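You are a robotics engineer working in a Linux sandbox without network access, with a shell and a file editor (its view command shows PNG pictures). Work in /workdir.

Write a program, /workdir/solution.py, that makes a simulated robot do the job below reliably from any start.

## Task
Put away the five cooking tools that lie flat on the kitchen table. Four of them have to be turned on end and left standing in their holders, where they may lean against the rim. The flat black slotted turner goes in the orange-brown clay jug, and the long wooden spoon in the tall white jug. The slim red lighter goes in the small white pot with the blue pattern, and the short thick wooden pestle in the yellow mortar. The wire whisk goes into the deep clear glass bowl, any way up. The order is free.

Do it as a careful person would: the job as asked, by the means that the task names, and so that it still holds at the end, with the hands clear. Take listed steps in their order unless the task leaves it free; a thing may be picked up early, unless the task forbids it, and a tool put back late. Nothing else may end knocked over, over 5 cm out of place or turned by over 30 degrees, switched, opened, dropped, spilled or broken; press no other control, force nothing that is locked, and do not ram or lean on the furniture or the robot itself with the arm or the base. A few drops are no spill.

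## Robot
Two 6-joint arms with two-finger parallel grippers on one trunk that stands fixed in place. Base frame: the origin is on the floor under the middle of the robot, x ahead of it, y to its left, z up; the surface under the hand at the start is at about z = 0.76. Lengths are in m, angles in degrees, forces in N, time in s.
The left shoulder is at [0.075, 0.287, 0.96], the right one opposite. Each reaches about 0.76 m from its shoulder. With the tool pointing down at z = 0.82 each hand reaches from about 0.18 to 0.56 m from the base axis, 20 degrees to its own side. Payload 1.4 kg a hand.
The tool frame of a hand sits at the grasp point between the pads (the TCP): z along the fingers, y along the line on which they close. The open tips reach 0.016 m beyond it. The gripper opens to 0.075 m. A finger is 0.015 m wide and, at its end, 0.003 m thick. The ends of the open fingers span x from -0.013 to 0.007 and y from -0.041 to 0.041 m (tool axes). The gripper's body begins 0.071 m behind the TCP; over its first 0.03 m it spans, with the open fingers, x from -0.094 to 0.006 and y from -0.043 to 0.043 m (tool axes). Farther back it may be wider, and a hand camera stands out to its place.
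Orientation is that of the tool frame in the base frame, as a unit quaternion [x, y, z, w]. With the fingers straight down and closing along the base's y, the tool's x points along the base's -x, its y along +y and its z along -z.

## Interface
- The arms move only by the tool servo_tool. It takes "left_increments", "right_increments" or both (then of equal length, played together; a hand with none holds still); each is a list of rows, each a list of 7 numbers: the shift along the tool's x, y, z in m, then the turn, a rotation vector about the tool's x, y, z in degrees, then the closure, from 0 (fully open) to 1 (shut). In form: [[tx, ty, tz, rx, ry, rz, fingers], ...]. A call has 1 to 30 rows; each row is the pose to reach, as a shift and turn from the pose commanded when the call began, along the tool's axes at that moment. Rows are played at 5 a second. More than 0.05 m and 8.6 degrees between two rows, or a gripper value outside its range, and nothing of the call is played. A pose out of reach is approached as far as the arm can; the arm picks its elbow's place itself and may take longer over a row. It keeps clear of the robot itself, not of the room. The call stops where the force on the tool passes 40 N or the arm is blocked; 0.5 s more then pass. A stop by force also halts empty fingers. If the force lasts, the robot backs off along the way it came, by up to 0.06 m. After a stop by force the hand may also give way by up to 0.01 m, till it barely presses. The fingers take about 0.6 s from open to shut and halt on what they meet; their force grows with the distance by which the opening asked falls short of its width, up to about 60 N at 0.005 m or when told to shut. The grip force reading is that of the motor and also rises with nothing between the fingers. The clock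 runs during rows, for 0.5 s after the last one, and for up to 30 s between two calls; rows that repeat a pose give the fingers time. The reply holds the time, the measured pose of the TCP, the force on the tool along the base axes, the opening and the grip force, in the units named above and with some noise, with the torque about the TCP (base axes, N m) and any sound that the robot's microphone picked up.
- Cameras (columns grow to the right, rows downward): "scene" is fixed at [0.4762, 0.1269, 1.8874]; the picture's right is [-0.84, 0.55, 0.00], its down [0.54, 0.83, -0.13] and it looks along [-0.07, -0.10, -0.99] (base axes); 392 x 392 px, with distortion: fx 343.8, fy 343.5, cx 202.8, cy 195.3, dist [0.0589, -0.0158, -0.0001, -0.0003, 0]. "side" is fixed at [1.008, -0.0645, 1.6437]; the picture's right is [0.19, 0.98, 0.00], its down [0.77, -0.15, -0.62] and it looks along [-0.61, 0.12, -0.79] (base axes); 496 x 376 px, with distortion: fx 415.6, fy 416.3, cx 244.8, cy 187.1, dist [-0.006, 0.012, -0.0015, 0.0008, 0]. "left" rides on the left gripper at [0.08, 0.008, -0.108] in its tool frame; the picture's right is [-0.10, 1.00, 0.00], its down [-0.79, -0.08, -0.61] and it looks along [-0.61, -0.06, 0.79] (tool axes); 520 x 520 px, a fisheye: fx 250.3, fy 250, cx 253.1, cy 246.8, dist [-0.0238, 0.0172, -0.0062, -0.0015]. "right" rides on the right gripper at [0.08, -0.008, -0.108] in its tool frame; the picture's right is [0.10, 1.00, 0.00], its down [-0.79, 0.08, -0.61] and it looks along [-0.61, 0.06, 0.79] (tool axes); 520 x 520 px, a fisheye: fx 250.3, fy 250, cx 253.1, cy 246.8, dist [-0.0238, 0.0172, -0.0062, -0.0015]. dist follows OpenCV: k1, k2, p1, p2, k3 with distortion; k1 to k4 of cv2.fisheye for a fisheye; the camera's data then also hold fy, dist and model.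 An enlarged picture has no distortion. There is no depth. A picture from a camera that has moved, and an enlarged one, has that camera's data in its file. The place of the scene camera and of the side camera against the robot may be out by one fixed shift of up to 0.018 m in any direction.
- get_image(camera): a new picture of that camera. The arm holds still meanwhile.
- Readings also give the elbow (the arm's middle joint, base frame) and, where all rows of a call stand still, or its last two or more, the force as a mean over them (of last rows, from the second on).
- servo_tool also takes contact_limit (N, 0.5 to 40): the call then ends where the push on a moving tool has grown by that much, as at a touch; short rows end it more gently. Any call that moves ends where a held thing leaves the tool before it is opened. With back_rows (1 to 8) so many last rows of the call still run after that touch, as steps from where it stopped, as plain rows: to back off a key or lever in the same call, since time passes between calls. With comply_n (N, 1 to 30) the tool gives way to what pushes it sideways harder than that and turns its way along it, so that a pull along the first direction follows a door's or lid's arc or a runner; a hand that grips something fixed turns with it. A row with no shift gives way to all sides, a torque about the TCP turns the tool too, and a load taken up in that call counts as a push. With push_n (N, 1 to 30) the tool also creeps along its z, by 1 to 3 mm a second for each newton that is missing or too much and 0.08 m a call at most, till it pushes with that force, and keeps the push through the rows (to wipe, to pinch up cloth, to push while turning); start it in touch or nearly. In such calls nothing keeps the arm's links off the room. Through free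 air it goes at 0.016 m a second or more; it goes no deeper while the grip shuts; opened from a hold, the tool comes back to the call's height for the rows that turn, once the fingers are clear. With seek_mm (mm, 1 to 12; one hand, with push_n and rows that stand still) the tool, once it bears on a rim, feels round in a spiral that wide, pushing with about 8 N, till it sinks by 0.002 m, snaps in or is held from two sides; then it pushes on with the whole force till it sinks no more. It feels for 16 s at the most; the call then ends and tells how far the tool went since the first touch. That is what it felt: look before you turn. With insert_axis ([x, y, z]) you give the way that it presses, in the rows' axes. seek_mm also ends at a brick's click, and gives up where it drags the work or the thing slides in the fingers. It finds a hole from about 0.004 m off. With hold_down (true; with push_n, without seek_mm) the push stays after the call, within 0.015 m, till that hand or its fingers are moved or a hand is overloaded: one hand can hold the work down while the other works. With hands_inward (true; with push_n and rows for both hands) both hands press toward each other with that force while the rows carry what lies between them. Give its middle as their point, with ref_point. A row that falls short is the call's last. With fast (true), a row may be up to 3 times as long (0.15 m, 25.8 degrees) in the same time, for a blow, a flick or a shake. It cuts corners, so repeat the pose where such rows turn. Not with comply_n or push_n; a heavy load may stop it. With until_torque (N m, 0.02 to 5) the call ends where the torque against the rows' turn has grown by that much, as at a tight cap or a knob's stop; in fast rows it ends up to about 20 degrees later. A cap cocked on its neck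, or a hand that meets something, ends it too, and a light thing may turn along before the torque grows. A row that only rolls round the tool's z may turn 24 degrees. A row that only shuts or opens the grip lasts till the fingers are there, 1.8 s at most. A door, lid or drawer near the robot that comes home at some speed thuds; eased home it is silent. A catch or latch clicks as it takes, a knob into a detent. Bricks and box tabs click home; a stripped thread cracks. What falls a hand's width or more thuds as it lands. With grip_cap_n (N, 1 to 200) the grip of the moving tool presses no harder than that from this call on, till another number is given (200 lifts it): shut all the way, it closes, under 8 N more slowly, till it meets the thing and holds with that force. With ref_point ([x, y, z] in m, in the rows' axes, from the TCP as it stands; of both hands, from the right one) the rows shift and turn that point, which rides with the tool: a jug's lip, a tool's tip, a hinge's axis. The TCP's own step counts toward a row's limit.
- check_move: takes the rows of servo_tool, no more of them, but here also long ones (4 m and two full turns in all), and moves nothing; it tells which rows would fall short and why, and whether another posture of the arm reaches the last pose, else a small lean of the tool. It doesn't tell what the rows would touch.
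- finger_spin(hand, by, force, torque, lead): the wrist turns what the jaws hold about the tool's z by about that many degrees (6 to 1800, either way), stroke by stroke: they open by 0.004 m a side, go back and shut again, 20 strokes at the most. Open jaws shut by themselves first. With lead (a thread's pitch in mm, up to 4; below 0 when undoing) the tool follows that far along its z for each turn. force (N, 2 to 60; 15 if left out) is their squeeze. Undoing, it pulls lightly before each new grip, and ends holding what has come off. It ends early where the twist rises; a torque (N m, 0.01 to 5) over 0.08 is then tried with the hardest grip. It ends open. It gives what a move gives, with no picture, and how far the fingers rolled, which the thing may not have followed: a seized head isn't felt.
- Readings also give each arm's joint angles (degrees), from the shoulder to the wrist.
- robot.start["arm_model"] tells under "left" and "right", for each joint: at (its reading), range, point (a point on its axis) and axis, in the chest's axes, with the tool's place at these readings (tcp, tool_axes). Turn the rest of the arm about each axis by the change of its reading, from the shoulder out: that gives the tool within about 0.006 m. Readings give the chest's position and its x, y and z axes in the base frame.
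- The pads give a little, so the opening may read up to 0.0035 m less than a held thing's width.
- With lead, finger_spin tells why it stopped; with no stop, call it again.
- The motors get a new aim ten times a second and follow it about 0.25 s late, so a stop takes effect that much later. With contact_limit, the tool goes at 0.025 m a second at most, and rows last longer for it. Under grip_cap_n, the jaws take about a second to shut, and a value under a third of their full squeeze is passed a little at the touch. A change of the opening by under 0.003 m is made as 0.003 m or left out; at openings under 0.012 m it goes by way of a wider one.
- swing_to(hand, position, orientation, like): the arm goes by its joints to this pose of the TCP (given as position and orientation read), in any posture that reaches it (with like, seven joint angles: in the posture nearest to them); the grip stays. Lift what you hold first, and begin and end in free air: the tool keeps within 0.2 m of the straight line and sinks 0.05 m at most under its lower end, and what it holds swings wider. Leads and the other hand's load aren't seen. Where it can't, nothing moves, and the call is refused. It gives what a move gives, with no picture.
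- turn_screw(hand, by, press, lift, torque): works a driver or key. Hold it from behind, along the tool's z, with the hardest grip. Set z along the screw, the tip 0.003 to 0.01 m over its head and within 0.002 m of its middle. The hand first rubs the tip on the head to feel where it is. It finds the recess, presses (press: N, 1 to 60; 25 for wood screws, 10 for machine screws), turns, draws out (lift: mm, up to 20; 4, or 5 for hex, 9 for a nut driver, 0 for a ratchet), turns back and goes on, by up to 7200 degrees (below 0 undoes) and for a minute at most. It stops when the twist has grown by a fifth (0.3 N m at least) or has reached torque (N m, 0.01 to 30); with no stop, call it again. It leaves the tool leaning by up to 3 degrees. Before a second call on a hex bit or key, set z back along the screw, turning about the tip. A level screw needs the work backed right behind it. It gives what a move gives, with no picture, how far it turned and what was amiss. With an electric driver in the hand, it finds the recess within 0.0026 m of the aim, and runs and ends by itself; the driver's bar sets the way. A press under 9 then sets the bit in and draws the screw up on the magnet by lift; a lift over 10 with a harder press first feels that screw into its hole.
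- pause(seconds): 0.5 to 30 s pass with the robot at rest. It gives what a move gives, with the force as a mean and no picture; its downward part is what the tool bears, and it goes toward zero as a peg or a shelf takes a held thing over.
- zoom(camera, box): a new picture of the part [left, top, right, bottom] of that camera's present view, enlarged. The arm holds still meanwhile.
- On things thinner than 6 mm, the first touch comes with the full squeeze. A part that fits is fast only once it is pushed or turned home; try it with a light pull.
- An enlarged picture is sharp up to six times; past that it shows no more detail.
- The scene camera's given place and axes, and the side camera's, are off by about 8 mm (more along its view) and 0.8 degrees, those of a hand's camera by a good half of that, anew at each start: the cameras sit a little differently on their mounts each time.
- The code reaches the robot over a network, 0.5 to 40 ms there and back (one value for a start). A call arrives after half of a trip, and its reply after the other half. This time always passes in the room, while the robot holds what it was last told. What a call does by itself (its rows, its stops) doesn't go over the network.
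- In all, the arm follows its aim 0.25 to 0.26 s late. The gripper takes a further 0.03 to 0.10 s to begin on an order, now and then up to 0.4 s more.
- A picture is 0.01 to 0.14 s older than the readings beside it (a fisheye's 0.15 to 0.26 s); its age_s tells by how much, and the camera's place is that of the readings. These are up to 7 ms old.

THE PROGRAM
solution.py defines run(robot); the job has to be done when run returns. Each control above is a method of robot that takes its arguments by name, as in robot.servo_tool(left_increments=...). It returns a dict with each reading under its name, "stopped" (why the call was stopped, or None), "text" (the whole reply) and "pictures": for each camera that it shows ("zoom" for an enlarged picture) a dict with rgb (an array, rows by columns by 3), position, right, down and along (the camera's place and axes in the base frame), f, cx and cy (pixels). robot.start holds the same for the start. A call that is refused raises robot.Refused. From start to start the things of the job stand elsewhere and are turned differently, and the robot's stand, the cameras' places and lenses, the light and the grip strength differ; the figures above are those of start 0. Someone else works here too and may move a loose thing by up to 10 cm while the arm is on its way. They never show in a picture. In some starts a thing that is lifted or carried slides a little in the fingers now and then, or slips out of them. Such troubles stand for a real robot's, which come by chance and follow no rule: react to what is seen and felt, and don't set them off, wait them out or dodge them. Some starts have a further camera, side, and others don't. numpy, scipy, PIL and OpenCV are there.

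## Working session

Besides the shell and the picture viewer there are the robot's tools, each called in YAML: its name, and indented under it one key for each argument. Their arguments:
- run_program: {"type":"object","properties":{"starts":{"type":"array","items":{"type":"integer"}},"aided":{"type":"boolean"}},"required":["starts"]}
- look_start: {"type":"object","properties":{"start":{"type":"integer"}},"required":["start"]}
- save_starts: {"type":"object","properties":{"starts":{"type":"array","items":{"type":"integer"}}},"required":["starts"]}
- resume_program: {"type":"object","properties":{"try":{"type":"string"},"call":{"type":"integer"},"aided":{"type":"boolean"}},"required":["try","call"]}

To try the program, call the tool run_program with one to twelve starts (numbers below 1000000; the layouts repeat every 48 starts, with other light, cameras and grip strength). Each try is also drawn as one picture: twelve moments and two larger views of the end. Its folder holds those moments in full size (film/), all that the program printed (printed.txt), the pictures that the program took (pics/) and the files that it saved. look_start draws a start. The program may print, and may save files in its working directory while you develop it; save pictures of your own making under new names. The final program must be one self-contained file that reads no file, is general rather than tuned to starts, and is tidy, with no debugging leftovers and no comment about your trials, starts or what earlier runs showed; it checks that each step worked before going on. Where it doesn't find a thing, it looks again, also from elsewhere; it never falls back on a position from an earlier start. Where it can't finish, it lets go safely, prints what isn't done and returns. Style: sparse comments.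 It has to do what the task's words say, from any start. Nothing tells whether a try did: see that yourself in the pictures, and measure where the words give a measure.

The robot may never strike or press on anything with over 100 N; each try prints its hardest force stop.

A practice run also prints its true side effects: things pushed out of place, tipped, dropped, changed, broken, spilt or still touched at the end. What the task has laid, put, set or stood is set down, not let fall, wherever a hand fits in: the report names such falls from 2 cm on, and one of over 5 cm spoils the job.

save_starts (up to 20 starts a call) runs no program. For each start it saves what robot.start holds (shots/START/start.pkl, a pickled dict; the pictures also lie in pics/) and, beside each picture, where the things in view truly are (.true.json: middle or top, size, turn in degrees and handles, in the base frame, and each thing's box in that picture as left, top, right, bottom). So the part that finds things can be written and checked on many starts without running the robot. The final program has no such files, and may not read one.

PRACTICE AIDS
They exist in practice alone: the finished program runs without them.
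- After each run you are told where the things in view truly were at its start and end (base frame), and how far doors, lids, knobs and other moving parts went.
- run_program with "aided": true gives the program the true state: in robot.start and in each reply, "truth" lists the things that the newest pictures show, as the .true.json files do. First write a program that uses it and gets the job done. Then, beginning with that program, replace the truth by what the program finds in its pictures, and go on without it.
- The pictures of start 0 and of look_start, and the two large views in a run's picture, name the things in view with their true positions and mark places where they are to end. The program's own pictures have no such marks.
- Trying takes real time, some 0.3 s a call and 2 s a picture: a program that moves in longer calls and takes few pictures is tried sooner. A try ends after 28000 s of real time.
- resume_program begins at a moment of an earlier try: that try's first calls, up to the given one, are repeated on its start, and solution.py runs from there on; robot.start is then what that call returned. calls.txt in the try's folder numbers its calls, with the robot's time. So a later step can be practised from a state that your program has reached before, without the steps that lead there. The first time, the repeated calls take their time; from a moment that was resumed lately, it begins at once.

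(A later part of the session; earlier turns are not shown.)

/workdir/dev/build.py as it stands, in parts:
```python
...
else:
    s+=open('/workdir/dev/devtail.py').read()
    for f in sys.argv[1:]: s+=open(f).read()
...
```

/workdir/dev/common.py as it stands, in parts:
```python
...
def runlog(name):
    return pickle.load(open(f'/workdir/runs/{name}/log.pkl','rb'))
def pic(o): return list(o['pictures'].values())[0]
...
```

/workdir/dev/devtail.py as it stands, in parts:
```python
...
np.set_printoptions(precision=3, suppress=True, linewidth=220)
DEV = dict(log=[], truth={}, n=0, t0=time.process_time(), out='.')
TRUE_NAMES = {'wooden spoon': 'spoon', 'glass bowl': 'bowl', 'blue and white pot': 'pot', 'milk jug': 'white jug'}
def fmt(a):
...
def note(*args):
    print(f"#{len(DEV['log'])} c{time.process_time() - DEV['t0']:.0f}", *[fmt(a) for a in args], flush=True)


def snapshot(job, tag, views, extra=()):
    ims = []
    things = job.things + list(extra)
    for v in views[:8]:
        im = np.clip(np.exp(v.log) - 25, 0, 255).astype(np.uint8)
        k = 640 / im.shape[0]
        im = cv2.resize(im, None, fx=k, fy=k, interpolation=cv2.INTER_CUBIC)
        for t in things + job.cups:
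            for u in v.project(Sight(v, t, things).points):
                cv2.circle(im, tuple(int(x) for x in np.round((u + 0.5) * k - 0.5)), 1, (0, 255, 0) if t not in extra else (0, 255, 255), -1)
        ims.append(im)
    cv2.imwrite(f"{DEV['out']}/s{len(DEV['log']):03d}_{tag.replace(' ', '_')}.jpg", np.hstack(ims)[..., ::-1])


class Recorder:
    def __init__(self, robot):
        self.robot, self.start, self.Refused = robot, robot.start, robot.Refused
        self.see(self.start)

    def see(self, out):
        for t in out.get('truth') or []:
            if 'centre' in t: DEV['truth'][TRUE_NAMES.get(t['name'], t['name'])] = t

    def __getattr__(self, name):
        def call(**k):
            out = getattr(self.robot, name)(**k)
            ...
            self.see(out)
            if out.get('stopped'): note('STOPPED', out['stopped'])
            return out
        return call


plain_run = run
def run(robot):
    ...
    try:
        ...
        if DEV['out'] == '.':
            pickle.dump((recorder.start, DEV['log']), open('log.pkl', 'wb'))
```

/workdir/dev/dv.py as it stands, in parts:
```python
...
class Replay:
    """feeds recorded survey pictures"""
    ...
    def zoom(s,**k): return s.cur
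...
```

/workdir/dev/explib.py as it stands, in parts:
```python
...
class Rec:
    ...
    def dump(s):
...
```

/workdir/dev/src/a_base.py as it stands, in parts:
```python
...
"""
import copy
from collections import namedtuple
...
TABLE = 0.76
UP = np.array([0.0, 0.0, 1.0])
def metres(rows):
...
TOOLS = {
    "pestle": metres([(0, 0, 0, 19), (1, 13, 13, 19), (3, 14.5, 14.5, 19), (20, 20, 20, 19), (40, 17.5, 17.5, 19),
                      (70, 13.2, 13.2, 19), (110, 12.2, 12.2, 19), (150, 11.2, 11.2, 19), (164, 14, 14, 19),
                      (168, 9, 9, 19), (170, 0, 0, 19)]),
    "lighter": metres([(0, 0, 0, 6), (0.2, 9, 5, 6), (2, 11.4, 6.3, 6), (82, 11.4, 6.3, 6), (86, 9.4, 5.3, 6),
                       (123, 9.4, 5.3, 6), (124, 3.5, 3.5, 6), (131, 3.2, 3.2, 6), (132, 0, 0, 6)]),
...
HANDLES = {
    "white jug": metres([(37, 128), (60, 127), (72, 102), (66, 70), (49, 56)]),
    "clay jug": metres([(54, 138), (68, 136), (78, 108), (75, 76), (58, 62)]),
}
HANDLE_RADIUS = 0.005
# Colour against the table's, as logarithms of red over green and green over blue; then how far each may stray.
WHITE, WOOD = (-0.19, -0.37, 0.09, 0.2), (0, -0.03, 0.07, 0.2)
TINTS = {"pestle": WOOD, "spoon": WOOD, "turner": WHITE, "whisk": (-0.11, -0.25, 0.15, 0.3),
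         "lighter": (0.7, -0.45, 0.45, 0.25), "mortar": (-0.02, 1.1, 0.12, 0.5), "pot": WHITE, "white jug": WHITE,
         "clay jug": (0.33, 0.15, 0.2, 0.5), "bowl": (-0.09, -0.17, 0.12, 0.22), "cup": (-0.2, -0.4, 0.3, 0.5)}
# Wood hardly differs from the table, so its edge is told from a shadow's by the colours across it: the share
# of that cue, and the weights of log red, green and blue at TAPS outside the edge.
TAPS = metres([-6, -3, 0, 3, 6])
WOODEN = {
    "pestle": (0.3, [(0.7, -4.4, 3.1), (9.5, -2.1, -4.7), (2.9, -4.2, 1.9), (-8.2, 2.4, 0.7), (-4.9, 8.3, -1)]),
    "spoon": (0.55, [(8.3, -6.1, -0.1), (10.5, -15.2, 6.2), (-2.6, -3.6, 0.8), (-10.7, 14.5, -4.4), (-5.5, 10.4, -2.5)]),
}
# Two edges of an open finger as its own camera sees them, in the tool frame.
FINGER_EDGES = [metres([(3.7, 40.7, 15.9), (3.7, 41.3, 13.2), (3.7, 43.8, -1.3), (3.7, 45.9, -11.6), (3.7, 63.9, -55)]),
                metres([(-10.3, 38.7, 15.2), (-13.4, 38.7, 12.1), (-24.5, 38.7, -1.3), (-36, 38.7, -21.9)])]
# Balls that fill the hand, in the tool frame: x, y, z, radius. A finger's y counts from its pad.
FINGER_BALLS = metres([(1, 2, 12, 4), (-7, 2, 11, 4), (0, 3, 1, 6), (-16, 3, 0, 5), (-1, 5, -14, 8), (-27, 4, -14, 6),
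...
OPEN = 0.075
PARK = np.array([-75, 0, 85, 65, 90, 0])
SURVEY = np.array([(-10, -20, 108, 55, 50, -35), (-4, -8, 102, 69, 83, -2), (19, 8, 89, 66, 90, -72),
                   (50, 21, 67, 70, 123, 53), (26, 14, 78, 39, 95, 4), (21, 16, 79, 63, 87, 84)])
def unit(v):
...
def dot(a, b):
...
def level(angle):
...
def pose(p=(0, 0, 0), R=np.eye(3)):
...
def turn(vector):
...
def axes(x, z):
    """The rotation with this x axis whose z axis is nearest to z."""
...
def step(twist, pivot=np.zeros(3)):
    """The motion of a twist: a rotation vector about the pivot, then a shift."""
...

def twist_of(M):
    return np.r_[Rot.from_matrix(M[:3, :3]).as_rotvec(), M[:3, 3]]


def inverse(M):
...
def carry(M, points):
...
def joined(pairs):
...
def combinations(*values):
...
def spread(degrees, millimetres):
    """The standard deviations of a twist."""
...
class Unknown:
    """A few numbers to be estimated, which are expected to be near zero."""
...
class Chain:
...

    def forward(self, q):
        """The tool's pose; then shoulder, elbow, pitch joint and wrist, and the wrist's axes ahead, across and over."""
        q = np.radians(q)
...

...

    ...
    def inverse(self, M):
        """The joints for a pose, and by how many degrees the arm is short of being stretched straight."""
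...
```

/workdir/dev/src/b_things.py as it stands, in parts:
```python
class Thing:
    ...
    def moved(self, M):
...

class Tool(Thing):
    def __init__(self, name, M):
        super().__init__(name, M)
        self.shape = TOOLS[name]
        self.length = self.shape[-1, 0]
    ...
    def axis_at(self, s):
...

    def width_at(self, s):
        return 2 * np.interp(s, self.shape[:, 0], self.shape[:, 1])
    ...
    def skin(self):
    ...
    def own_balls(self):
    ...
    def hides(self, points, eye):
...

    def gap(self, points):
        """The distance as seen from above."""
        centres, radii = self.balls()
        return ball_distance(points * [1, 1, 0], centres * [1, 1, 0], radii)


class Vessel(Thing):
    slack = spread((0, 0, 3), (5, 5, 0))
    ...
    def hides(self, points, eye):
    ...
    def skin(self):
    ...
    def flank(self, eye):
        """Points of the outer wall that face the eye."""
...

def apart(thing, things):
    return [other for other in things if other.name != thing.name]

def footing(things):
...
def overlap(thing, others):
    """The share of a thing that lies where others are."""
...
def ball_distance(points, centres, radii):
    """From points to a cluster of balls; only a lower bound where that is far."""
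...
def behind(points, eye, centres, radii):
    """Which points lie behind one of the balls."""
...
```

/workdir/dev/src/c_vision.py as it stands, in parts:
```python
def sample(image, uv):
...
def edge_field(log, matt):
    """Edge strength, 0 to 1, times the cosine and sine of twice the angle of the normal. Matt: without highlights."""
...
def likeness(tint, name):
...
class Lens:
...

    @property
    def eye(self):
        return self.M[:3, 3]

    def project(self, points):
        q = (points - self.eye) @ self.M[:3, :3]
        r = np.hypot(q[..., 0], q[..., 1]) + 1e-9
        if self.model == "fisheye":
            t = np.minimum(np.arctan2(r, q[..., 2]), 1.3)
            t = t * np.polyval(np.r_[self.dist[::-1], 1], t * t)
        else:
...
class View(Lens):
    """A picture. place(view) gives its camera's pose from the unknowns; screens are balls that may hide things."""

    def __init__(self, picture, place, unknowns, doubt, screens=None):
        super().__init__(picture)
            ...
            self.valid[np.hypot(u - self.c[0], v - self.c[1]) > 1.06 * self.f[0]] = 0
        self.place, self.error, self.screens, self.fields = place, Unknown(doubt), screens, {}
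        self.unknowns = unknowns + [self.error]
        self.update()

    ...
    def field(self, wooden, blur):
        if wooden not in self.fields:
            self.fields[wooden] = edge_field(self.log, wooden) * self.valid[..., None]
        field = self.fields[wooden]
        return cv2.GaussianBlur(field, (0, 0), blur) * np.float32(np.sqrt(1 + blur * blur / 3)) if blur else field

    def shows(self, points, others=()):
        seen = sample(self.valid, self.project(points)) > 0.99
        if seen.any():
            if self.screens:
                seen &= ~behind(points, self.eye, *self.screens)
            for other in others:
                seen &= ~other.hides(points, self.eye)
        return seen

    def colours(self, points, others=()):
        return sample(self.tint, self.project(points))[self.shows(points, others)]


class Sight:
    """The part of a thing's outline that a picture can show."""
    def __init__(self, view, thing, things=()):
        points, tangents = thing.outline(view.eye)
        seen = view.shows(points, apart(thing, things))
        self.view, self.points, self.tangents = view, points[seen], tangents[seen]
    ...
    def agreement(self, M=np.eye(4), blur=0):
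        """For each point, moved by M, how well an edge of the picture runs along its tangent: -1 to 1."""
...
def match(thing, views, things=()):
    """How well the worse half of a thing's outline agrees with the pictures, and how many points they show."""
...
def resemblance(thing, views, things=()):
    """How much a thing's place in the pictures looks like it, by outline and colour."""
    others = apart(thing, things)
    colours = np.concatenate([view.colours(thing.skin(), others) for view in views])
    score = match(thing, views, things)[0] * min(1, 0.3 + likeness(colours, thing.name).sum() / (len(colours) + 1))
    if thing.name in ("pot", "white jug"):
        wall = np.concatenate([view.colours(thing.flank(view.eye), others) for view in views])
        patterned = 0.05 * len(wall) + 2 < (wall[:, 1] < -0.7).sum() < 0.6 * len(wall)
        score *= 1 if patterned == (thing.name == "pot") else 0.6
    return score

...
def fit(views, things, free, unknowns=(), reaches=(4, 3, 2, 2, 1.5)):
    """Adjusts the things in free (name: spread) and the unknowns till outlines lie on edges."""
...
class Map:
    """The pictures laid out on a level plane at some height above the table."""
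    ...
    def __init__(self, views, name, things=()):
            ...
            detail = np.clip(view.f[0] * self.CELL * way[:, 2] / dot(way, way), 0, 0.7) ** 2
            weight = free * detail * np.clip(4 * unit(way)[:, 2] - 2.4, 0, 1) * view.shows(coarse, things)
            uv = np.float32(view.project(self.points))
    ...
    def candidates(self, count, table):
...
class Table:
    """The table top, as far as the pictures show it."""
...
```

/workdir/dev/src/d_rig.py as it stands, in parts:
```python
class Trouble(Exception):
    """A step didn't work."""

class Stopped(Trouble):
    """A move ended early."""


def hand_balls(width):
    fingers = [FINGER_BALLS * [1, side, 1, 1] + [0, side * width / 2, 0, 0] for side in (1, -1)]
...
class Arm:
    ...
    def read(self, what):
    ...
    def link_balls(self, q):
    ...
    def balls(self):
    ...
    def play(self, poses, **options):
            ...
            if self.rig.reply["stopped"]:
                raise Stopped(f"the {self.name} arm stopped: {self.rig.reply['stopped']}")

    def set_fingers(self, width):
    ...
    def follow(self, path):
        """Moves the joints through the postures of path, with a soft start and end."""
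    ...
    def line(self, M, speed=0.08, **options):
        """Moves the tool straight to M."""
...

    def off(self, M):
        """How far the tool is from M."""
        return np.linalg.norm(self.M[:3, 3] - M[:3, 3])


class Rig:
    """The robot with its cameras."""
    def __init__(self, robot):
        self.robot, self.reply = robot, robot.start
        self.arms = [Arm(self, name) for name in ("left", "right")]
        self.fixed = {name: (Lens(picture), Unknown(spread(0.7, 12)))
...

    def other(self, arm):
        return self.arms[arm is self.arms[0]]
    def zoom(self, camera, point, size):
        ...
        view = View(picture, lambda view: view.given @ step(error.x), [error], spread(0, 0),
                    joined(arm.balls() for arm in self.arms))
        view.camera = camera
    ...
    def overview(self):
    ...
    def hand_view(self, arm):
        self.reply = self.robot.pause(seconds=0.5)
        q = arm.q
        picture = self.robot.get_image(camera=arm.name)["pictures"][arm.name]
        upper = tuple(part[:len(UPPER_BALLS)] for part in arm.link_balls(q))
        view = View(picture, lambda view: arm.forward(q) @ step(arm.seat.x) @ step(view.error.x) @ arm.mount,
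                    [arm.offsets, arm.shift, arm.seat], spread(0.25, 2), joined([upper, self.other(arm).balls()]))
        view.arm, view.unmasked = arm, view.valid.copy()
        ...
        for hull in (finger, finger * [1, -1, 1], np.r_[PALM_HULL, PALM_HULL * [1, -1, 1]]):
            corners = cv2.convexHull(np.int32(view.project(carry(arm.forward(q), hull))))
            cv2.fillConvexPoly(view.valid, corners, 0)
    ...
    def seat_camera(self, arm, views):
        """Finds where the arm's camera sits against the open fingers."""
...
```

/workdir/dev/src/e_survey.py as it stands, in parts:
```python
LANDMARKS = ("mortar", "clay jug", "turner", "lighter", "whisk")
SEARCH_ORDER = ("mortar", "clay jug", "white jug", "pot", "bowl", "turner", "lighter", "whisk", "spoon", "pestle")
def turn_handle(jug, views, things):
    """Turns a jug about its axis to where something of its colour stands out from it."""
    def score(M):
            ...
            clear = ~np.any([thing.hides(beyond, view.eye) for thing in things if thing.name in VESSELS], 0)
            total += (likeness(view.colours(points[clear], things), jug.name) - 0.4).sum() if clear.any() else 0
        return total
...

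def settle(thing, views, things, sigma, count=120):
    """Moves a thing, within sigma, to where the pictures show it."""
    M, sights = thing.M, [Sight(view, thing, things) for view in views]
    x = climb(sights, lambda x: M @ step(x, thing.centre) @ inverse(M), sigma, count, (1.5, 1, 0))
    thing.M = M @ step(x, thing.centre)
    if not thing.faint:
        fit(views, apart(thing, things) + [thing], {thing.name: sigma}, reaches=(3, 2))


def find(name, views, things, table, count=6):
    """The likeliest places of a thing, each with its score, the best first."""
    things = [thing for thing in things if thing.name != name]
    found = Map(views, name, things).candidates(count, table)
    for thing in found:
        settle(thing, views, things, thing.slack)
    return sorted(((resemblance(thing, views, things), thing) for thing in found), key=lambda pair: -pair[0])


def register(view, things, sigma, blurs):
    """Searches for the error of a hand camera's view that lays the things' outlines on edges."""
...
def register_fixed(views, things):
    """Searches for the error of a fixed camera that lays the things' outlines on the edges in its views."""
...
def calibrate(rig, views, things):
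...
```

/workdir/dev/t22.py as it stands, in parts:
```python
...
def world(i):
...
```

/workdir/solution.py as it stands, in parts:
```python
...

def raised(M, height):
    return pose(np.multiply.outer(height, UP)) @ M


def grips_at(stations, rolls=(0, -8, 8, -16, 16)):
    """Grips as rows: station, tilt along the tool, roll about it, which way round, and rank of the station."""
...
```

```bash
cd /workdir/dev; df -h /workdir | tail -1; du -sh ../runs/007_start35/*; python3 - <<'E'
from common import *
from collections import Counter
s,l=runlog('007_start35')
print(Counter((n,tuple(o.get('pictures',{}))) for n,t,kw,o in l))
print(l[61][3]['text']); print(l[61][3].keys())
E
python3 forces.py 007_start35 57 66 | cut -c1-200;  python3 forces.py 007_start35 273 292 | cut -c1-250
```

```text
/dev/vda        252G  2.5G   79G   3% /
8.0K	../runs/007_start35/calls.txt
2.4M	../runs/007_start35/film
1.1M	../runs/007_start35/film.png
85M	../runs/007_start35/log.pkl
42M	../runs/007_start35/pics
12K	../runs/007_start35/printed.txt
984K	../runs/007_start35/s050_survey.jpg
336K	../runs/007_start35/s056_track_pestle.jpg
108K	../runs/007_start35/s060_track_pestle.jpg
324K	../runs/007_start35/s068_gauge_pestle.jpg
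368K	../runs/007_start35/s073_gauge_pestle.jpg
360K	../runs/007_start35/s073_track_mortar.jpg
112K	../runs/007_start35/s078_gauge_pestle.jpg
372K	../runs/007_start35/s084_floor.jpg
372K	../runs/007_start35/s091_standing_pestle.jpg
360K	../runs/007_start35/s106_track_whisk.jpg
356K	../runs/007_start35/s121_track_lighter.jpg
100K	../runs/007_start35/s125_track_lighter.jpg
356K	../runs/007_start35/s133_gauge_lighter.jpg
112K	../runs/007_start35/s136_gauge_lighter.jpg
364K	../runs/007_start35/s145_track_lighter.jpg
364K	../runs/007_start35/s153_track_lighter.jpg
104K	../runs/007_start35/s157_track_lighter.jpg
360K	../runs/007_start35/s165_gauge_lighter.jpg
352K	../runs/007_start35/s171_gauge_lighter.jpg
344K	../runs/007_start35/s171_track_pot.jpg
108K	../runs/007_start35/s176_gauge_lighter.jpg
348K	../runs/007_start35/s182_floor.jpg
352K	../runs/007_start35/s189_standing_lighter.jpg
340K	../runs/007_start35/s204_track_spoon.jpg
104K	../runs/007_start35/s208_track_spoon.jpg
332K	../runs/007_start35/s216_gauge_spoon.jpg
364K	../runs/007_start35/s222_gauge_spoon.jpg
356K	../runs/007_start35/s222_track_white_jug.jpg
112K	../runs/007_start35/s227_gauge_spoon.jpg
368K	../runs/007_start35/s233_floor.jpg
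368K	../runs/007_start35/s240_standing_spoon.jpg
344K	../runs/007_start35/s255_track_turner.jpg
112K	../runs/007_start35/s259_track_turner.jpg
352K	../runs/007_start35/s267_gauge_turner.jpg
352K	../runs/007_start35/s273_gauge_turner.jpg
344K	../runs/007_start35/s273_track_clay_jug.jpg
116K	../runs/007_start35/s278_gauge_turner.jpg
356K	../runs/007_start35/s284_floor.jpg
360K	../runs/007_start35/s291_standing_turner.jpg
72K	../runs/007_start35/solution.py
Counter({('servo_tool', ()): 112, ('zoom', ('zoom',)): 96, ('pause', ()): 46, ('get_image', ('right',)): 27, ('get_image', ('left',)): 19})
time_s: 127.7
left_position: [0.1464, 0.6295, 1.0759]
left_orientation: [-0.589, 0.766, 0.163, 0.199]
left_ft_force: [-0.8, -0.3, 0.2]
left_wrist_torque: [0.04, 0.0, 0.01]
left_opening: 0.075
left_finger_force: 0.1
left_joint angles: [-74.8, 0.2, 0.0, 84.5, 65.4, 91.0, 0.0]
left_elbow: [0.066, 0.3199, 1.224]
right_position: [0.314, -0.2561, 0.7838]
right_orientation: [-0.023, 0.985, 0.028, 0.171]
right_ft_force: [-1.3, -1.3, 2.5]
right_wrist_torque: [0.03, 0.07, 0.09]
right_opening: 0.0469
right_finger_force: 0.0
right_joint angles: [8.3, 8.4, 0.0, 146.6, 5.0, 89.2, 5.8]
right_elbow: [0.118, -0.292, 1.221]
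right joints allow a turn about the tool's z of: [120.0, -130.0]
chest position: [-0.0001, 0.0, 0.9599]
chest axes: [[1.0, 0.0, 0.0], [0.0, 1.0, 0.0], [0.0, 0.0, 1.0]]
dict_keys(['stopped', 'text', 'time_s', 'left_position', 'left_orientation', 'left_ft_force', 'left_wrist_torque', 'left_opening', 'left_finger_force', 'left_joint angles', 'left_elbow', 'right_position', 'right_orientation', 'right_ft_force', 'right_wrist_torque', 'right_opening', 'right_finger_force', 'right_joint angles', 'right_elbow', "right joints allow a turn about the tool's z of", 'chest position', 'chest axes', 'truth', 'pictures'])
57 right 1 rows [ 0.5 -4.2  9.3] [0.  1.1 0.2] g0.38 | p [ 297.  -254.8  835. ] F [-1.4, 1.6, 1.3] q [9.5, -4.0, 0.0, 143.3, 22.2, 89.4, 4.9] open 0.0469 0.1 None []
58 right 3 rows [ 6.2 -3.6 34.7] [-0.3 -1.  -0. ] g0.38 | p [ 305.8 -256.3  803.5] F [-0.8, 2.2, 1.9] q [8.7, 2.6, 0.0, 146.5, 11.0, 89.1, 4.1] open 0.0469 0.0 None []
59 right pause | p [ 305.8 -256.4  803.5] F [-0.6, 1.3, 2.3] q [8.7, 2.6, 0.0, 146.5, 11.1, 89.1, 4.1] open 0.0469 0.1 None []
61 right 3 rows [ 0.2 -1.3 16.3] [0.6 0.5 2. ] g0.38 | p [ 307.1 -257.5  785.1] F [-2.8, 1.1, 1.0] q [8.2, 7.8, 0.0, 146.6, 7.2, 89.1, 5.2] open 0.0469 0.1 None []
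62 right 1 rows [-3.   0.5  4.2] [ 0.4 -0.9  0.4] g0.38 | p [ 314.  -256.1  783.8] F [-1.3, -1.3, 2.5] q [8.3, 8.4, 0.0, 146.6, 5.0, 89.2, 5.8] open 0.0469 0.0 None []
63 right 3 rows [0. 0. 0.] [0. 0. 0.] g1.00 | p [ 314.  -256.1  783.7] F [-1.2, 0.5, 0.9] q [8.3, 8.5, 0.0, 146.6, 5.0, 89.2, 5.8] open 0.0232 53.8 None []
64 right 4 rows [-20.1   2.8 -56.4] [ 0.  0. -0.] g1.00 | p [ 310.  -257.3  837.1] F [-0.8, 0.0, -3.3] q [8.3, -1.7, 0.0, 140.6, 22.5, 89.4, 5.9] open 0.0232 53.6 None []
65 right pause | p [ 310.  -257.1  837.1] F [-0.1, 0.8, -4.0] q [8.3, -1.7, 0.0, 140.6, 22.5, 89.5, 5.9] open 0.0232 54.2 None []
274 left 2 rows [17.6 -7.2 13.3] [ 2.  -1.6  0.3] g1.00 | p [ 619.1  129.2 1212. ] F [5.0, -0.9, 3.5] q [18.4, 21.1, 0.0, 63.5, 13.4, 94.9, -0.4] open 0.0236 53.9 None []
275 left 5 rows [78.  -0.9  8.5] [-0.1 -0.9  0.3] g1.00 | p [ 620.7  129.1 1130.4] F [4.6, -1.2, 0.6] q [18.4, 18.1, 0.0, 86.8, -7.3, 94.7, -1.1] open 0.0236 53.4 None []
276 left 5 rows [67.5 -1.6  4.7] [-0.1 -0.5 -0.4] g1.00 | p [ 615.8  130.4 1076.7] F [1.4, -0.9, 2.6] q [18.4, 18.4, 0.0, 100.7, -23.6, 94.8, -1.1] open 0.0236 54.5 None []
277 left pause | p [ 616.   130.4 1076. ] F [1.3, 0.0, 1.9] q [18.4, 18.5, 0.0, 100.7, -23.7, 94.8, -1.1] open 0.0236 54.0 None []
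279 left 4 rows [29.9  0.6 -2.2] [-0.5  1.8 -0.7] g1.00 | p [ 612.4  131.7 1045.9] F [-0.9, 0.9, 2.5] q [18.5, 19.7, 0.0, 104.8, -27.3, 95.2, -0.4] open 0.0236 54.3 None []
280 left 2 rows [ 7.5  0.9 -0.4] [-0.3  0.1 -0.2] g1.00 | p [ 611.5  133.1 1038.4] F [0.0, -0.4, 0.1] q [18.4, 20.0, 0.0, 105.8, -28.3, 95.3, -0.2] open 0.0236 54.0 None []
281 left pause | p [ 611.4  133.2 1038.3] F [-0.5, -0.4, 1.8] q [18.4, 20.0, 0.0, 105.8, -28.3, 95.4, -0.2] open 0.0236 53.9 None []
285 left 3 rows [0. 0. 0.] [0. 0. 0.] g0.62 | p [ 612.3  132.8 1041.3] F [0.0, -0.8, 1.0] q [18.4, 20.0, 0.0, 105.9, -29.2, 95.5, 0.1] open 0.0285 0.0 None []
286 left 3 rows [0. 0. 0.] [0. 0. 0.] g0.37 | p [ 612.3  132.7 1041.3] F [-0.6, -0.9, 0.9] q [18.4, 20.0, 0.0, 105.9, -29.2, 95.5, 0.1] open 0.0475 0.0 None []
287 left 6 rows [  3.5  -0.1 -50.8] [0.1 0.8 0.4] g0.37 | p [ 566.   144.5 1039.3] F [4.1, -1.3, 1.1] q [18.9, 10.6, 0.0, 118.0, -31.2, 95.8, -0.1] open 0.0475 0.1 None []
288 left pause | p [ 566.   144.4 1039.2] F [2.8, -1.8, 0.2] q [18.9, 10.6, 0.0, 118.0, -31.2, 95.8, -0.1] open 0.0475 0.0 None []
292 left 24 rows [  35.9  377.5 -516.9] [-75.2  42.3 -50.9] g0.37 | p [ 143.8  629.2 1068.5] F [0.9, -0.7, -2.8] q [-75.7, -0.2, 0.0, 86.6, 64.2, 89.9, -0.4] open 0.0475 0.1 None []
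```

```bash
cd /workdir/dev; cat > t29.py <<'E'
from dv import *
import sys
for run in sys.argv[1:]:
    s,l=runlog(run); last=s; rig=Replay(run).rig
    def P(o,h): return pose(o[h+'_position'],Rot.from_quat(o[h+'_orientation']).as_matrix())
    cmd={h:P(s,h) for h in('left','right')}
    for k,(n,t,kw,o) in enumerate(l,1):
        if n=='servo_tool':
            h=[x[:-11] for x in kw if x.endswith('increments')][0]; r=np.array(kw[h+'_increments'])
            D=pose(r[-1,:3],turn(np.radians(r[-1,3:6]))); T=P(last,h)@D; cmd[h]=cmd[h]@D
            ch=rig.arms[h=='right'].chain
            if len(r)>7 and k>45: print(k,h,len(r),'err',((P(o,h)-T)[:3,3]*1000).round(),round(np.degrees(Rot.from_matrix((inverse(T)@P(o,h))[:3,:3]).magnitude()),1),'| reading-cmd',((P(o,h)-cmd[h])[:3,3]*1000).round(),(ch.inverse(P(o,h))[0]-ch.inverse(cmd[h])[0]).round(1))
        if 'left_position' in o: last=o
E
python3 t29.py 007_start35
```

```text
47 right 14 err [ 1. -1.  4.] 1.5 | reading-cmd [-0.  1.  0.] [ 0.3 -0.2  0.2 -0.4  0.5 -0.4]
50 right 19 err [ 0. -1. -4.] 0.6 | reading-cmd [ 4. -3. -2.] [ 0.4  0.5  0.1 -0.7 -0.   0.3]
52 right 20 err [-1.  2.  2.] 0.6 | reading-cmd [ 2. -0.  1.] [-0.1 -0.2  0.2 -0.7  0.1 -0. ]
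69 right 30 err [-1. -4. 14.] 1.8 | reading-cmd [-2. -2.  2.] [-0.2 -0.2 -0.5  1.  -0.7  0.7]
92 right 29 err [-3.  1.  1.] 0.3 | reading-cmd [ 2. -2. -5.] [ 0.4  0.5  0.5 -0.6  0.4 -0.1]
102 left 15 err [-0.  1.  4.] 0.9 | reading-cmd [1. 2. 4.] [-0.  -0.8  0.  -0.1  0.5 -0.1]
107 left 15 err [ 2.  3. -4.] 0.9 | reading-cmd [2. 3. 0.] [ 0.   0.7 -0.7 -0.1 -0.2  0.2]
117 left 26 err [-3.  0. -0.] 0.7 | reading-cmd [-0.  3.  2.] [-0.3 -0.7  0.7 -0.3  0.3  0.3]
134 left 23 err [ 3. -2. 14.] 1.3 | reading-cmd [-1. -1.  5.] [ 0.1 -0.6 -0.2  0.6 -0.5 -0.3]
146 left 25 err [ 1.  1. -6.] 1.3 | reading-cmd [-1.  1. -1.] [-0.2  0.2  0.  -0.  -0.  -0. ]
148 right 30 err [-1.  0.  7.] 0.8 | reading-cmd [-1. -2.  2.] [-0.  -0.9  1.1 -0.5  0.2  0.3]
166 right 30 err [ 0. -3. -3.] 1.4 | reading-cmd [  1.   1. -13.] [ 0.3  1.   0.   0.7  0.5 -0.2]
190 right 19 err [-1. -1. -2.] 1.3 | reading-cmd [ 2. -1. -4.] [ 0.2  0.6  0.1 -0.1 -0.3  0.2]
200 right 26 err [ 2. -4. -0.] 1.1 | reading-cmd [ 4. -2.  2.] [-0.3  0.  -0.7  0.2  0.3 -0.6]
217 right 30 err [-2. -2.  7.] 0.3 | reading-cmd [-3. -0. -2.] [-0.   0.  -0.1  1.  -0.5  0.5]
241 right 30 err [ 1. -2.  2.] 1.4 | reading-cmd [-0.  1.  3.] [-0.1 -0.6  0.2 -0.2 -0.2 -0.1]
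251 left 15 err [ 4. -0.  2.] 0.7 | reading-cmd [3. 1. 2.] [-0.   0.1 -0.5  0.1 -0.4 -0.1]
268 left 30 err [-0.  3. -6.] 1.6 | reading-cmd [  1.   0. -15.] [-0.1  0.2  1.3  0.7 -0.2  0.4]
292 left 24 err [-4. -0. -6.] 0.7 | reading-cmd [-1.  2. -8.] [ 0.1  0.5  1.2 -1.   0.5 -0. ]
```

```bash
cd /workdir/dev; cp -r src src_v1; python3 - <<'E'
import re
def sub(f,a,b,n=1):
    s=open('src/'+f).read(); assert s.count(a)>=1,(f,a); open('src/'+f,'w').write(s.replace(a,b) if n==0 else s.replace(a,b,n))
# vision
sub('c_vision.py','''    """A picture. place(view) gives its camera's pose from the unknowns; screens are balls that may hide things."""

    def __init__(self, picture, place, unknowns, doubt, screens=None):''','''    """A picture. place(view) gives its camera's pose from the unknowns. Screens (balls) and loads may hide things."""

    def __init__(self, picture, place, unknowns, doubt, screens, loads):''')
sub('c_vision.py','''        self.place, self.error, self.screens, self.fields = place, Unknown(doubt), screens, {}
        self.unknowns = unknowns + [self.error]
''','''        self.place, self.error, self.screens, self.loads = place, Unknown(doubt), screens, loads
        self.unknowns, self.fields = unknowns + [self.error], {}
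''')
sub('c_vision.py','''        if wooden not in self.fields:
            self.fields[wooden] = edge_field(self.log, wooden) * self.valid[..., None]
        field = self.fields[wooden]
        return cv2.GaussianBlur(field, (0, 0), blur) * np.float32(np.sqrt(1 + blur * blur / 3)) if blur else field

    def shows(self, points, others=()):
        seen = sample(self.valid, self.project(points)) > 0.99
        if seen.any():
            if self.screens:
                seen &= ~behind(points, self.eye, *self.screens)
            for other in others:
                seen &= ~other.hides(points, self.eye)
        return seen

    def colours(self, points, others=()):
        return sample(self.tint, self.project(points))[self.shows(points, others)]
''','''        if (wooden, blur) not in self.fields:
            if blur:
                field = cv2.GaussianBlur(self.field(wooden, 0), (0, 0), blur) * np.float32(np.sqrt(1 + blur * blur / 3))
            else:
                field = edge_field(self.log, wooden) * self.valid[..., None]
            self.fields = dict(list(self.fields.items())[-3:] + [((wooden, blur), field)])
        return self.fields[wooden, blur]

    def shows(self, points, things, name):
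        """Which points of the named thing are in sight."""
        seen = sample(self.valid, self.project(points)) > 0.99
        if seen.any():
            if self.screens:
                seen &= ~behind(points, self.eye, *self.screens)
            for other in without([*things, *self.loads], name):
                seen &= ~other.hides(points, self.eye)
        return seen

    def colours(self, points, things, name):
        return sample(self.tint, self.project(points))[self.shows(points, things, name)]
''')
sub('c_vision.py','seen = view.shows(points, apart(thing, things))','seen = view.shows(points, things, thing.name)')
sub('c_vision.py','''    others = apart(thing, things)
    colours = np.concatenate([view.colours(thing.skin(), others) for view in views])''','''    colours = np.concatenate([view.colours(thing.skin(), things, thing.name) for view in views])''')
sub('c_vision.py','''        wall = np.concatenate([view.colours(thing.flank(view.eye), others) for view in views])
        patterned = 0.05 * len(wall) + 2 < (wall[:, 1] < -0.7).sum() < 0.6 * len(wall)
        score *= 1 if patterned == (thing.name == "pot") else 0.6
''','''        wall = np.concatenate([view.colours(thing.flank(view.eye), things, thing.name) for view in views])
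        if len(wall) > 40:
            blue, dark = np.mean(wall[:, 1] < -0.6), np.median(wall[:, 2]) < -0.3
            score *= (0.6 if (0.03 < blue < 0.3) != (thing.name == "pot") else 1) * (0.6 if dark else 1)
''')
sub('c_vision.py','view.shows(coarse, things)','view.shows(coarse, things, name)')
sub('b_things.py','''def apart(thing, things):
    return [other for other in things if other.name != thing.name]''','''def without(things, *names):
    return [thing for thing in things if thing.name not in names]''')
sub('b_things.py','''    def gap(self, points):
        return np.linalg.norm((points - self.middle)[..., :2], axis=-1) - self.wall[0, 1]
''','''    def gap(self, points):
        return np.linalg.norm((points - self.middle)[..., :2], axis=-1) - self.wall[0, 1]

    def contains(self, tool):
        foot = min(tool.skin(), key=lambda point: point[2])
        return not tool.lying and foot[2] < self.middle[2] - 0.02 and np.linalg.norm((foot - self.middle)[:2]) < self.rim
''')
sub('b_things.py','''class Tool(Thing):
    def __init__''','''class Tool(Thing):
    """A tool. Its stations run from 0 at the handle's end, or the pestle's thick end, to its length."""

    def __init__''')
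sub('b_things.py','''    def width_at(self, s):''','''    def upright(self, holder, stand, lean, way, roll):
        """Poses with the foot in a holder, for each lean, direction of lean and roll in degrees."""
        lean, way, roll = np.radians([lean, way, roll])
        x = np.sin(lean)[:, None] * level(way) + np.cos(lean)[:, None] * UP
        at = holder.M[:3, 3] + (stand.out * level(way) + stand.up * UP) / 1000
        end = pose(self.axis_at(stand.foot / 1000), turn(np.pi * UP * (stand.foot > 0)))
        return pose(at, axes(x, UP) @ turn(roll[:, None] * [1, 0, 0])) @ inverse(end)

    def width_at(self, s):''')
sub('a_base.py','''HANDLE_RADIUS = 0.005
''','''HANDLE_RADIUS = 0.005
# Each tool's holder, in the order of work.
HOLDERS = {"pestle": "mortar", "whisk": "bowl", "lighter": "pot", "spoon": "white jug", "turner": "clay jug"}
# A way to stand a tool: the station of its foot, how far that is from the holder's axis and above the table (mm), the
# leans to let go at and the lean at rest, the stations where it may be gripped (the best first), and a cost.
Stand = namedtuple("Stand", "foot out up leans rest stations cost")
STANDS = {
    "pestle": [Stand(0, 0, 18, (22, 8), 29, (130, 115, 145), 0)],
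    "whisk": [Stand(0, -50, 26, (64,), 70, (105, 90), 0)],
    "lighter": [Stand(0, -5, 7, (11,), 22, (112, 118), 0), Stand(132, -5, 6, (11,), 25, (20, 14), 0.7)],
    "spoon": [Stand(0, -8, 6, (9,), 17, (185, 172, 198), 0)],
    "turner": [Stand(0, -8, 7, (12,), 21, (195, 205), 0)],
}
# Stations where a tool may be gripped to shift it on the table, the best first.
SHIFT_STATIONS = {"pestle": (75, 95, 115, 55), "whisk": (105, 85, 60, 35), "lighter": (55, 35, 75, 18, 105),
                  "spoon": (170, 140, 195, 100, 60), "turner": (105, 80, 150, 190, 50)}
''')
# rig
sub('d_rig.py','''    def forward(self, q):
        """Where the tool truly''','''    @property
    def held(self):
        return self.load.moved(self.M @ self.load.M)

    @property
    def grasping(self):
        return self.read("opening") > 0.004

    def forward(self, q):
        """Where the tool truly''')
sub('d_rig.py','''    def other(self, arm):''','''    @property
    def loads(self):
        return [arm.held for arm in self.arms if arm.load]

    def other(self, arm):''')
sub('d_rig.py','joined(arm.balls() for arm in self.arms))','joined(arm.balls() for arm in self.arms), self.loads)')
sub('d_rig.py','''        q = arm.q
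        picture''','''        q, bias = arm.q, arm.bias
        picture''')
sub('d_rig.py','arm.forward(q) @ step(arm.seat.x) @ step(view.error.x) @ arm.mount,','arm.forward(q) @ bias @ step(arm.seat.x) @ step(view.error.x) @ arm.mount,')
sub('d_rig.py','joined([upper, self.other(arm).balls()]))','joined([upper, self.other(arm).balls()]), self.loads)')
sub('d_rig.py','carry(arm.forward(q), hull)','carry(arm.M, hull)')
sub('d_rig.py','''class Stopped(Trouble):
    """A move ended early."""


''','')
sub('d_rig.py','''                raise Stopped(f"the {self.name} arm stopped: {self.rig.reply['stopped']}")
''','''                raise Trouble(f"the {self.name} arm stopped: {self.rig.reply['stopped']}")
            if self.load and not self.grasping:
                raise Trouble(f"the {self.load.name} has slipped out")
''')
sub('d_rig.py','''    def off(self, M):
        """How far the tool is from M."""
        return np.linalg.norm(self.M[:3, 3] - M[:3, 3])
''','''    def descend(self, M, heights):
        """Goes down through these heights above M, and makes sure that nothing is in the way."""
        for height in heights:
            self.line(raised(M, height), 0.08 if height > 0.015 else 0.035)
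            note("descend", height, (self.M[:3, 3] - raised(M, height)[:3, 3]) * 1000)
            if self.M[2, 3] - M[2, 3] - height > 0.02:
                raise Trouble(f"something is in the way of the {self.name} arm")

    def set_down(self, M):
        """Lowers the load to M, and a little farther if it doesn't bear there yet."""
        for height in (0, -0.006, -0.012):
            self.descend(M, [height])
            lag = self.M[2, 3] - M[2, 3] - height
            if lag > 0.004:
                return self.line(raised(self.M, lag / 2))
''')
sub('a_base.py','''def twist_of(M):''','''def raised(M, height):
    return pose(np.multiply.outer(height, UP)) @ M


def twist_of(M):''')
# survey
sub('e_survey.py','likeness(view.colours(points[clear], things), jug.name)','likeness(view.colours(points[clear], things, None), jug.name)')
sub('e_survey.py','''def settle(thing, views, things, sigma, count=120):''','''def settle(thing, views, things, sigma, count=120, blurs=(1.5, 1, 0)):''')
sub('e_survey.py','sigma, count, (1.5, 1, 0))','sigma, count, blurs)')
sub('e_survey.py','apart(thing, things) + [thing]','without(things, thing.name) + [thing]')
sub('e_survey.py','''    things = [thing for thing in things if thing.name != name]
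    found = Map(views, name, things).candidates(count, table)
    for thing in found:
        settle(thing, views, things, thing.slack)
    return sorted(((resemblance(thing, views, things), thing) for thing in found), key=lambda pair: -pair[0])
''','''    found = Map(views, name, without(things, name)).candidates(count, table)
    for thing in found:
        settle(thing, views, things, thing.slack)
    return ranked(found, views, things)


def find_standing(name, holder, views, things):
    """The same for a tool that leans in its holder."""
    tool, found = Tool(name, pose()), []
    rolls = (0,) if name in ("pestle", "whisk") else (0, 90)
    for stand in STANDS[name]:
        ways = combinations((stand.leans[-1], stand.rest), np.arange(0, 360, 30), rolls)
        found += [tool.moved(M) for M in tool.upright(holder, stand, *ways)]
    for sigma, count, blurs, keep in ((spread((25, 5, 5), (3, 8, 8)), 100, (3, 1.5), 6), (spread((15, 3, 3), 4), 300, (1.5, 1, 0), 1)):
        for tool in found:
            settle(tool, views, [holder], sigma, count, blurs)
        best = ranked([tool for tool in found if holder.contains(tool)] or found, views, things)[:keep]
        found = [tool for _, tool in best]
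    return best
''')
sub('e_survey.py','''def find(name''','''def ranked(found, views, things):
    return sorted(((resemblance(thing, views, things), thing) for thing in found), key=lambda pair: -pair[0])


def find(name''')
E
cat > src/f_plan.py <<'E'


# Without a stand, the tool is first shifted on the table.
Plan = namedtuple("Plan", "cost arm grip stand", defaults=(None,) * 3)
FINGER_TIPS = metres([(5, 0, 16), (-10.5, 0, 16), (-14, 0, 12), (-25, 0, -1)])
HOVER, SPARE, RETREAT, DETOUR = 0.06, 0.024, 0.08, 3


def shortfall(value, wanted):
    return np.clip(1 - value / wanted, 0, None) ** 2


def grips_at(stations, rolls=(0, -8, 8, -16, 16)):
    """Grips as rows: station, tilt along the tool, roll about it, which way round, and rank of the station."""
    k, tilt, roll, facing = combinations(np.arange(len(stations)), np.arange(-50, 51, 10), rolls, (1, -1))
    return np.c_[metres(stations)[k], np.radians(tilt), np.radians(roll), facing, k]


def grip_poses(tool, grips):
    """Poses of the hand in these grips on a lying tool, with the fingertips on or over the table, and their costs."""
    s, tilt, roll, facing, rank = np.atleast_2d(grips).T
    along = unit(tool.M[:3, 0] * [1, 1, 0])
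    down = np.sin(roll)[:, None] * np.cross(UP, along) - np.cos(roll)[:, None] * UP
    cos, sin = np.cos(tilt)[:, None], np.sin(tilt)[:, None]
    M = pose(carry(tool.M, tool.axis_at(s)), axes(facing[:, None] * (cos * along - sin * down), cos * down + sin * along))
    width, slope = tool.width_at(s), np.abs(np.sin(roll))
    lowest = carry(M, FINGER_TIPS)[..., 2].min(1) - (width + SPARE) / 2 * slope - TABLE
    rise = np.maximum(-lowest, 0)
    bite = M[:, 2, 3] - TABLE - (lowest + rise + (width + SPARE / 2) * slope)
    M[:, :3, 3] -= (rise / np.cos(roll))[:, None] * down
    cost = 0.3 * rank + (tilt / 0.6) ** 2 + (roll / 0.25) ** 2 + 4 * shortfall(bite, 0.006)
    centres, radii = hand_balls(width.min())
    rest = centres[:, 2] < -0.008
    return M, np.where((tool.distance(carry(M, centres[rest])) - radii[rest]).min(1) > -0.002, cost, np.inf)


class Planner:
    """Grips, placings and paths for one arm among the things. It shuns hand poses near those that have missed."""

    def __init__(self, arm, things, table, misses):
        self.arm, self.things, self.table, self.misses = arm, things, table, misses
        self.other = arm.rig.other(arm).balls()

    def distance(self, centres, radii, things):
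        x, z = centres[..., 0], centres[..., 2]
        base, far = np.maximum(x - 0.15, z - 0.91), np.maximum(0.88 - x, z - 1.02)
        distances = [thing.distance(centres) + 0.005 * thing.lying for thing in things]
        return (np.min(distances + [base, far, ball_distance(centres, *self.other) - 0.015], 0) - radii).min(-1)

    def clearance(self, q, width, load=None, ignore=None, gripping=False):
        """For each posture, how far the arm and its load keep from everything."""
        M = self.arm.forward(q)
        own, radii = hand_balls(width)
        links, thick = self.arm.link_balls(q)
        hand, things = carry(M, own), without(self.things, ignore)
        least = [self.distance(hand, radii, things), self.distance(links[:, 4:], thick[4:], things) - 0.002,
                 1.5 * (hand[..., 2] - TABLE - radii)[:, own[:, 2] < (-0.04 if gripping else 1)].min(1)]
        if load:
            centres, sizes = (part[::2] for part in load.balls())
            centres = carry(M, centres)
            inner = np.linalg.norm(centres[:, :, None] - links[:, None], axis=-1) - thick - sizes[:, None]
            least += [self.distance(centres, sizes, things), (centres[..., 2] - TABLE - sizes).min(1), inner.min((1, 2))]
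        return np.min(least, 0)

    def rate(self, cost, stages, width, ignore, gripping=False):
        """Adds the cost of going straight through stages of poses: infinite where the arm can't or would touch."""
        margin = np.min([self.arm.inverse(M)[1] for M in stages], 0)
        total, able = np.full(len(margin), np.inf), np.nonzero((margin > 2) & (cost < np.inf))[0]
        if len(able):
            room = np.min([self.clearance(self.arm.inverse(M[able])[0], width, None, ignore, gripping) for M in stages], 0)
            total[able] = np.where(room > 0.003, 3 * shortfall(margin[able], 12) + 8 * shortfall(room, 0.026), np.inf)
        for miss in self.misses:
            total += 4 * np.exp(-(((stages[0] - miss) / (0.4, 0.4, 0.4, 0.04)) ** 2).sum((1, 2)))
        return cost + total

    def rate_on_table(self, cost, M, width, name):
        return self.rate(cost, [raised(M, height) for height in (0, HOVER / 2, HOVER)], width + SPARE, name, True)

    def rate_grips(self, tool, grips, shifts=np.eye(4)):
        M, cost = grip_poses(tool, grips)
        return self.rate_on_table(cost, shifts @ M, tool.width_at(np.atleast_2d(grips)[:, 0]).max(), tool.name)

    def placings(self, tool, holder, stand):
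        """Poses of the tool as it is let go in its holder, how far above these it enters, and their costs."""
        k, way, roll = combinations(np.arange(len(stand.leans)), np.arange(0, 360, 45), np.arange(0, 360, 15))
        T = tool.upright(holder, stand, np.array(stand.leans)[k], way, roll)
        centres, radii = (part[::2] for part in tool.own_balls())
        room = self.distance(carry(T, centres), radii, without(self.things, tool.name, holder.name))
        cost = np.where(room > 0.01, stand.cost + 0.5 * k + 3 * shortfall(room, 0.04), np.inf)
        return T, holder.height + 0.025 - stand.up / 1000, cost

    def rate_placings(self, load, placings):
        """A tall tool should lean away from the hand, so that it doesn't follow the fingers as they leave."""
        T, depth, cost = placings
        M = T @ inverse(load.M)
        tall = np.maximum(load.length * np.abs(T[:, 2, 0]) - 0.17, 0)
        cost = cost + 12 * tall * (1 - dot(unit(T[:, :2, 0]), unit(M[:, :2, 2])))
        stages = [M, raised(M, depth / 2), raised(M, depth), M @ pose(-RETREAT / 2 * UP), M @ pose(-RETREAT * UP)]
        return self.rate(cost, stages, 0.045, load.name)

    def placing(self, holder, inertia):
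        """The best placing of the load, and how far above it enters. Inertia is the cost of a degree's move."""
        options = []
        for stand in STANDS[self.arm.load.name]:
            T, depth, _ = placings = self.placings(self.arm.load, holder, stand)
            move = np.abs(self.arm.inverse(raised(T @ inverse(self.arm.load.M), depth))[0] - self.arm.q).max(1)
            cost = self.rate_placings(self.arm.load, placings) + inertia * move
            options.append((cost.min(), T[cost.argmin()], depth))
        cost, T, depth = min(options, key=lambda option: option[0])
        note("placing", cost)
        if cost == np.inf:
            raise Trouble(f"the {self.arm.load.name} can't be brought into the {holder.name} as it is held")
        return T, depth

    def holds(self, tool, holder, stand, grips, cost):
        """Yields the index and the whole cost of grips that beat all before them, with the placing counted in."""
        placings, best = self.placings(tool, holder, stand), np.inf
        for k in np.argsort(cost)[:70]:
            if cost[k] + stand.cost >= best:
                return
            load = tool.moved(inverse(grip_poses(tool, grips[k])[0][0]) @ tool.M)
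            whole = cost[k] + self.rate_placings(load, placings).min()
            if whole < best:
                best = whole
                yield k, whole

    def direct_plans(self, tool, holder):
        for stand in STANDS[tool.name]:
            grips = grips_at(stand.stations)
            for k, cost in self.holds(tool, holder, stand, grips, self.rate_grips(tool, grips)):
                yield Plan(cost, self.arm, grips[k], stand)

    def shifts(self, tool):
        """Motions that bring a lying tool to a free place on the table, and their costs."""
        x, y, yaw = combinations(np.arange(0.26, 0.68, 0.03), np.arange(-0.54, 0.5, 0.03), np.radians(np.arange(0, 360, 30)))
        shifts = pose(np.c_[x, y, 0 * x], turn(yaw[:, None] * UP)) @ pose(-tool.middle * [1, 1, 0])
        points = carry(shifts, tool.skin()[np.r_[0:30:5, 29]])
        inset = self.table.inset(points).min(1)
        gap = np.min([thing.gap(points) for thing in footing(without(self.things, tool.name))], 0).min(1)
        free = (inset > 0.035) & (gap > 0.035) & ((self.table.bare(points) > 0.025) | (tool.gap(points) < 0.03)).all(1)
        cost = 2 * shortfall(inset, 0.1) + shortfall(gap, 0.08) + 2 * np.hypot(x - tool.middle[0], y - tool.middle[1])
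        return shifts[free], cost[free]

    def rate_onward(self, tool, holder, shifts):
        """The cost of putting the tool away after each of the shifts."""
        least = np.full(len(shifts), np.inf)
        for stand in STANDS[tool.name]:
            grips = grips_at(stand.stations, (0,))
            own = grip_poses(tool, grips)[1]
            for k, whole in list(self.holds(tool, holder, stand, grips, own))[-2:]:
                least = np.minimum(least, whole - own[k] + self.rate_grips(tool, grips[k], shifts))
        return least

    def shift_plans(self, tool, shifts, cost):
        grips = grips_at(SHIFT_STATIONS[tool.name])
        first = self.rate_grips(tool, grips)
        for facing in (1, -1):
            for k in np.argsort(np.where(grips[:, 3] == facing, first, np.inf))[:3]:
                if first[k] < np.inf:
                    onward = cost + self.rate_grips(tool, grips[k], shifts) - grip_poses(tool, grips[k])[1]
                    yield Plan(DETOUR + first[k] + onward.min(initial=np.inf), self.arm, grips[k])

    def route(self, goal, width):
        """A smooth path of postures to goal that keeps clear of things, with a load low and over the table."""
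        arm, start, load, random = self.arm, self.arm.q, self.arm.load, self.arm.rig.random
        low, high = arm.chain.limits.T + [(4, 4, 34, 4, 4, 4), (-4,) * 6]
        t = np.linspace(0, 1, 36)[:, None]
        k = np.arange(5)
        weights = np.array([1, 4, 6, 4, 1]) * t ** k * (1 - t) ** (4 - k)
        straight = start + k[:, None] / 4 * (goal - start)

        def judge(knots):
            q = weights @ knots
            room = self.clearance(q.reshape(-1, 6), width, load).reshape(q.shape[:2])
            least = np.minimum(room[0, 0] + 0.002 * np.arange(len(t)), room[0, -1] + 0.002 * np.arange(len(t))[::-1])
            tight = np.maximum(np.minimum(least - 0.004, 0.012) - room, 0).sum(1)
            cost = np.linalg.norm(np.diff(q, axis=1), axis=2).sum(1) / 100 + 20 * shortfall(room, 0.045).mean(1) + 300 * tight
            if load:
                middle = carry(arm.forward(q), load.middle[None])[..., 0, :]
                cost += (8 * middle[..., 2] + 30 * np.maximum(0.06 - self.table.inset(middle), 0)).mean(1)
            return cost, tight, room

        _, _, room = judge(straight[None])
        if room.min() > 0.045 and not load:
            return weights @ straight
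        best = np.array([straight] * 6)
        best[1:, 1:4] = arm.inverse(raised(arm.forward(straight[1:4]), np.linspace(0.05, 0.3, 5)[:, None]))[0]
        for size in (25, 18, 12, 8, 5, 3):
            knots = np.r_[best, best[random.integers(len(best), size=50)]]
            knots[len(best):, 1:4] += size * random.normal(size=(50, 3, 6)) * (random.random((50, 3, 6)) < 0.5)
            knots[:, 1:4] = np.clip(knots[:, 1:4], low, high)
            cost, tight, room = judge(knots)
            best = knots[np.argsort(cost)[:5]]
        note("route", room[cost.argmin(), ::5] * 1000)
        if tight[cost.argmin()] > 0.01:
            raise Trouble(f"the {arm.name} arm has no free way")
        return weights @ best[0]


def good_shifts(tool, holder, planners):
    """Shifts of a lying tool, the best for putting it away first, and their costs."""
    shifts, cost = planners[0].shifts(tool)
    cost = cost + np.min([planner.rate_onward(tool, holder, shifts) for planner in planners], 0).clip(0, 20)
    order = np.argsort(cost)
    return shifts[order], cost[order]


def plan_for(tool, holder, planners):
    """The cheapest way to put a tool away, or to shift it first to where that is easier."""
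    plans = [Plan(np.inf)] + [plan for planner in planners for plan in planner.direct_plans(tool, holder)]
    if min(plan.cost for plan in plans) > DETOUR + 1.5:
        shifts, cost = good_shifts(tool, holder, planners)
        plans += [plan for planner in planners for plan in planner.shift_plans(tool, shifts[:200], cost[:200])]
    return min(plans, key=lambda plan: plan.cost)
E
cat > src/g_job.py <<'E'


# The least score at which a thing counts as seen.
SEEN = {"pestle": 0.12, "spoon": 0.2, "turner": 0.3, "lighter": 0.3, "whisk": 0.2, "mortar": 0.14, "pot": 0.17,
        "white jug": 0.2, "clay jug": 0.2, "bowl": 0.2, "cup": 0.2}
STANDING, TRIES, ROUNDS = 0.12, 7, 40


class Scene:
    """What is known about the table, and the ways to look at it."""

    def __init__(self, robot):
        self.rig, self.table, self.cups, self.misses = Rig(robot), None, [], []
        self.known, self.scores, self.missing = {}, {}, set(SEARCH_ORDER)
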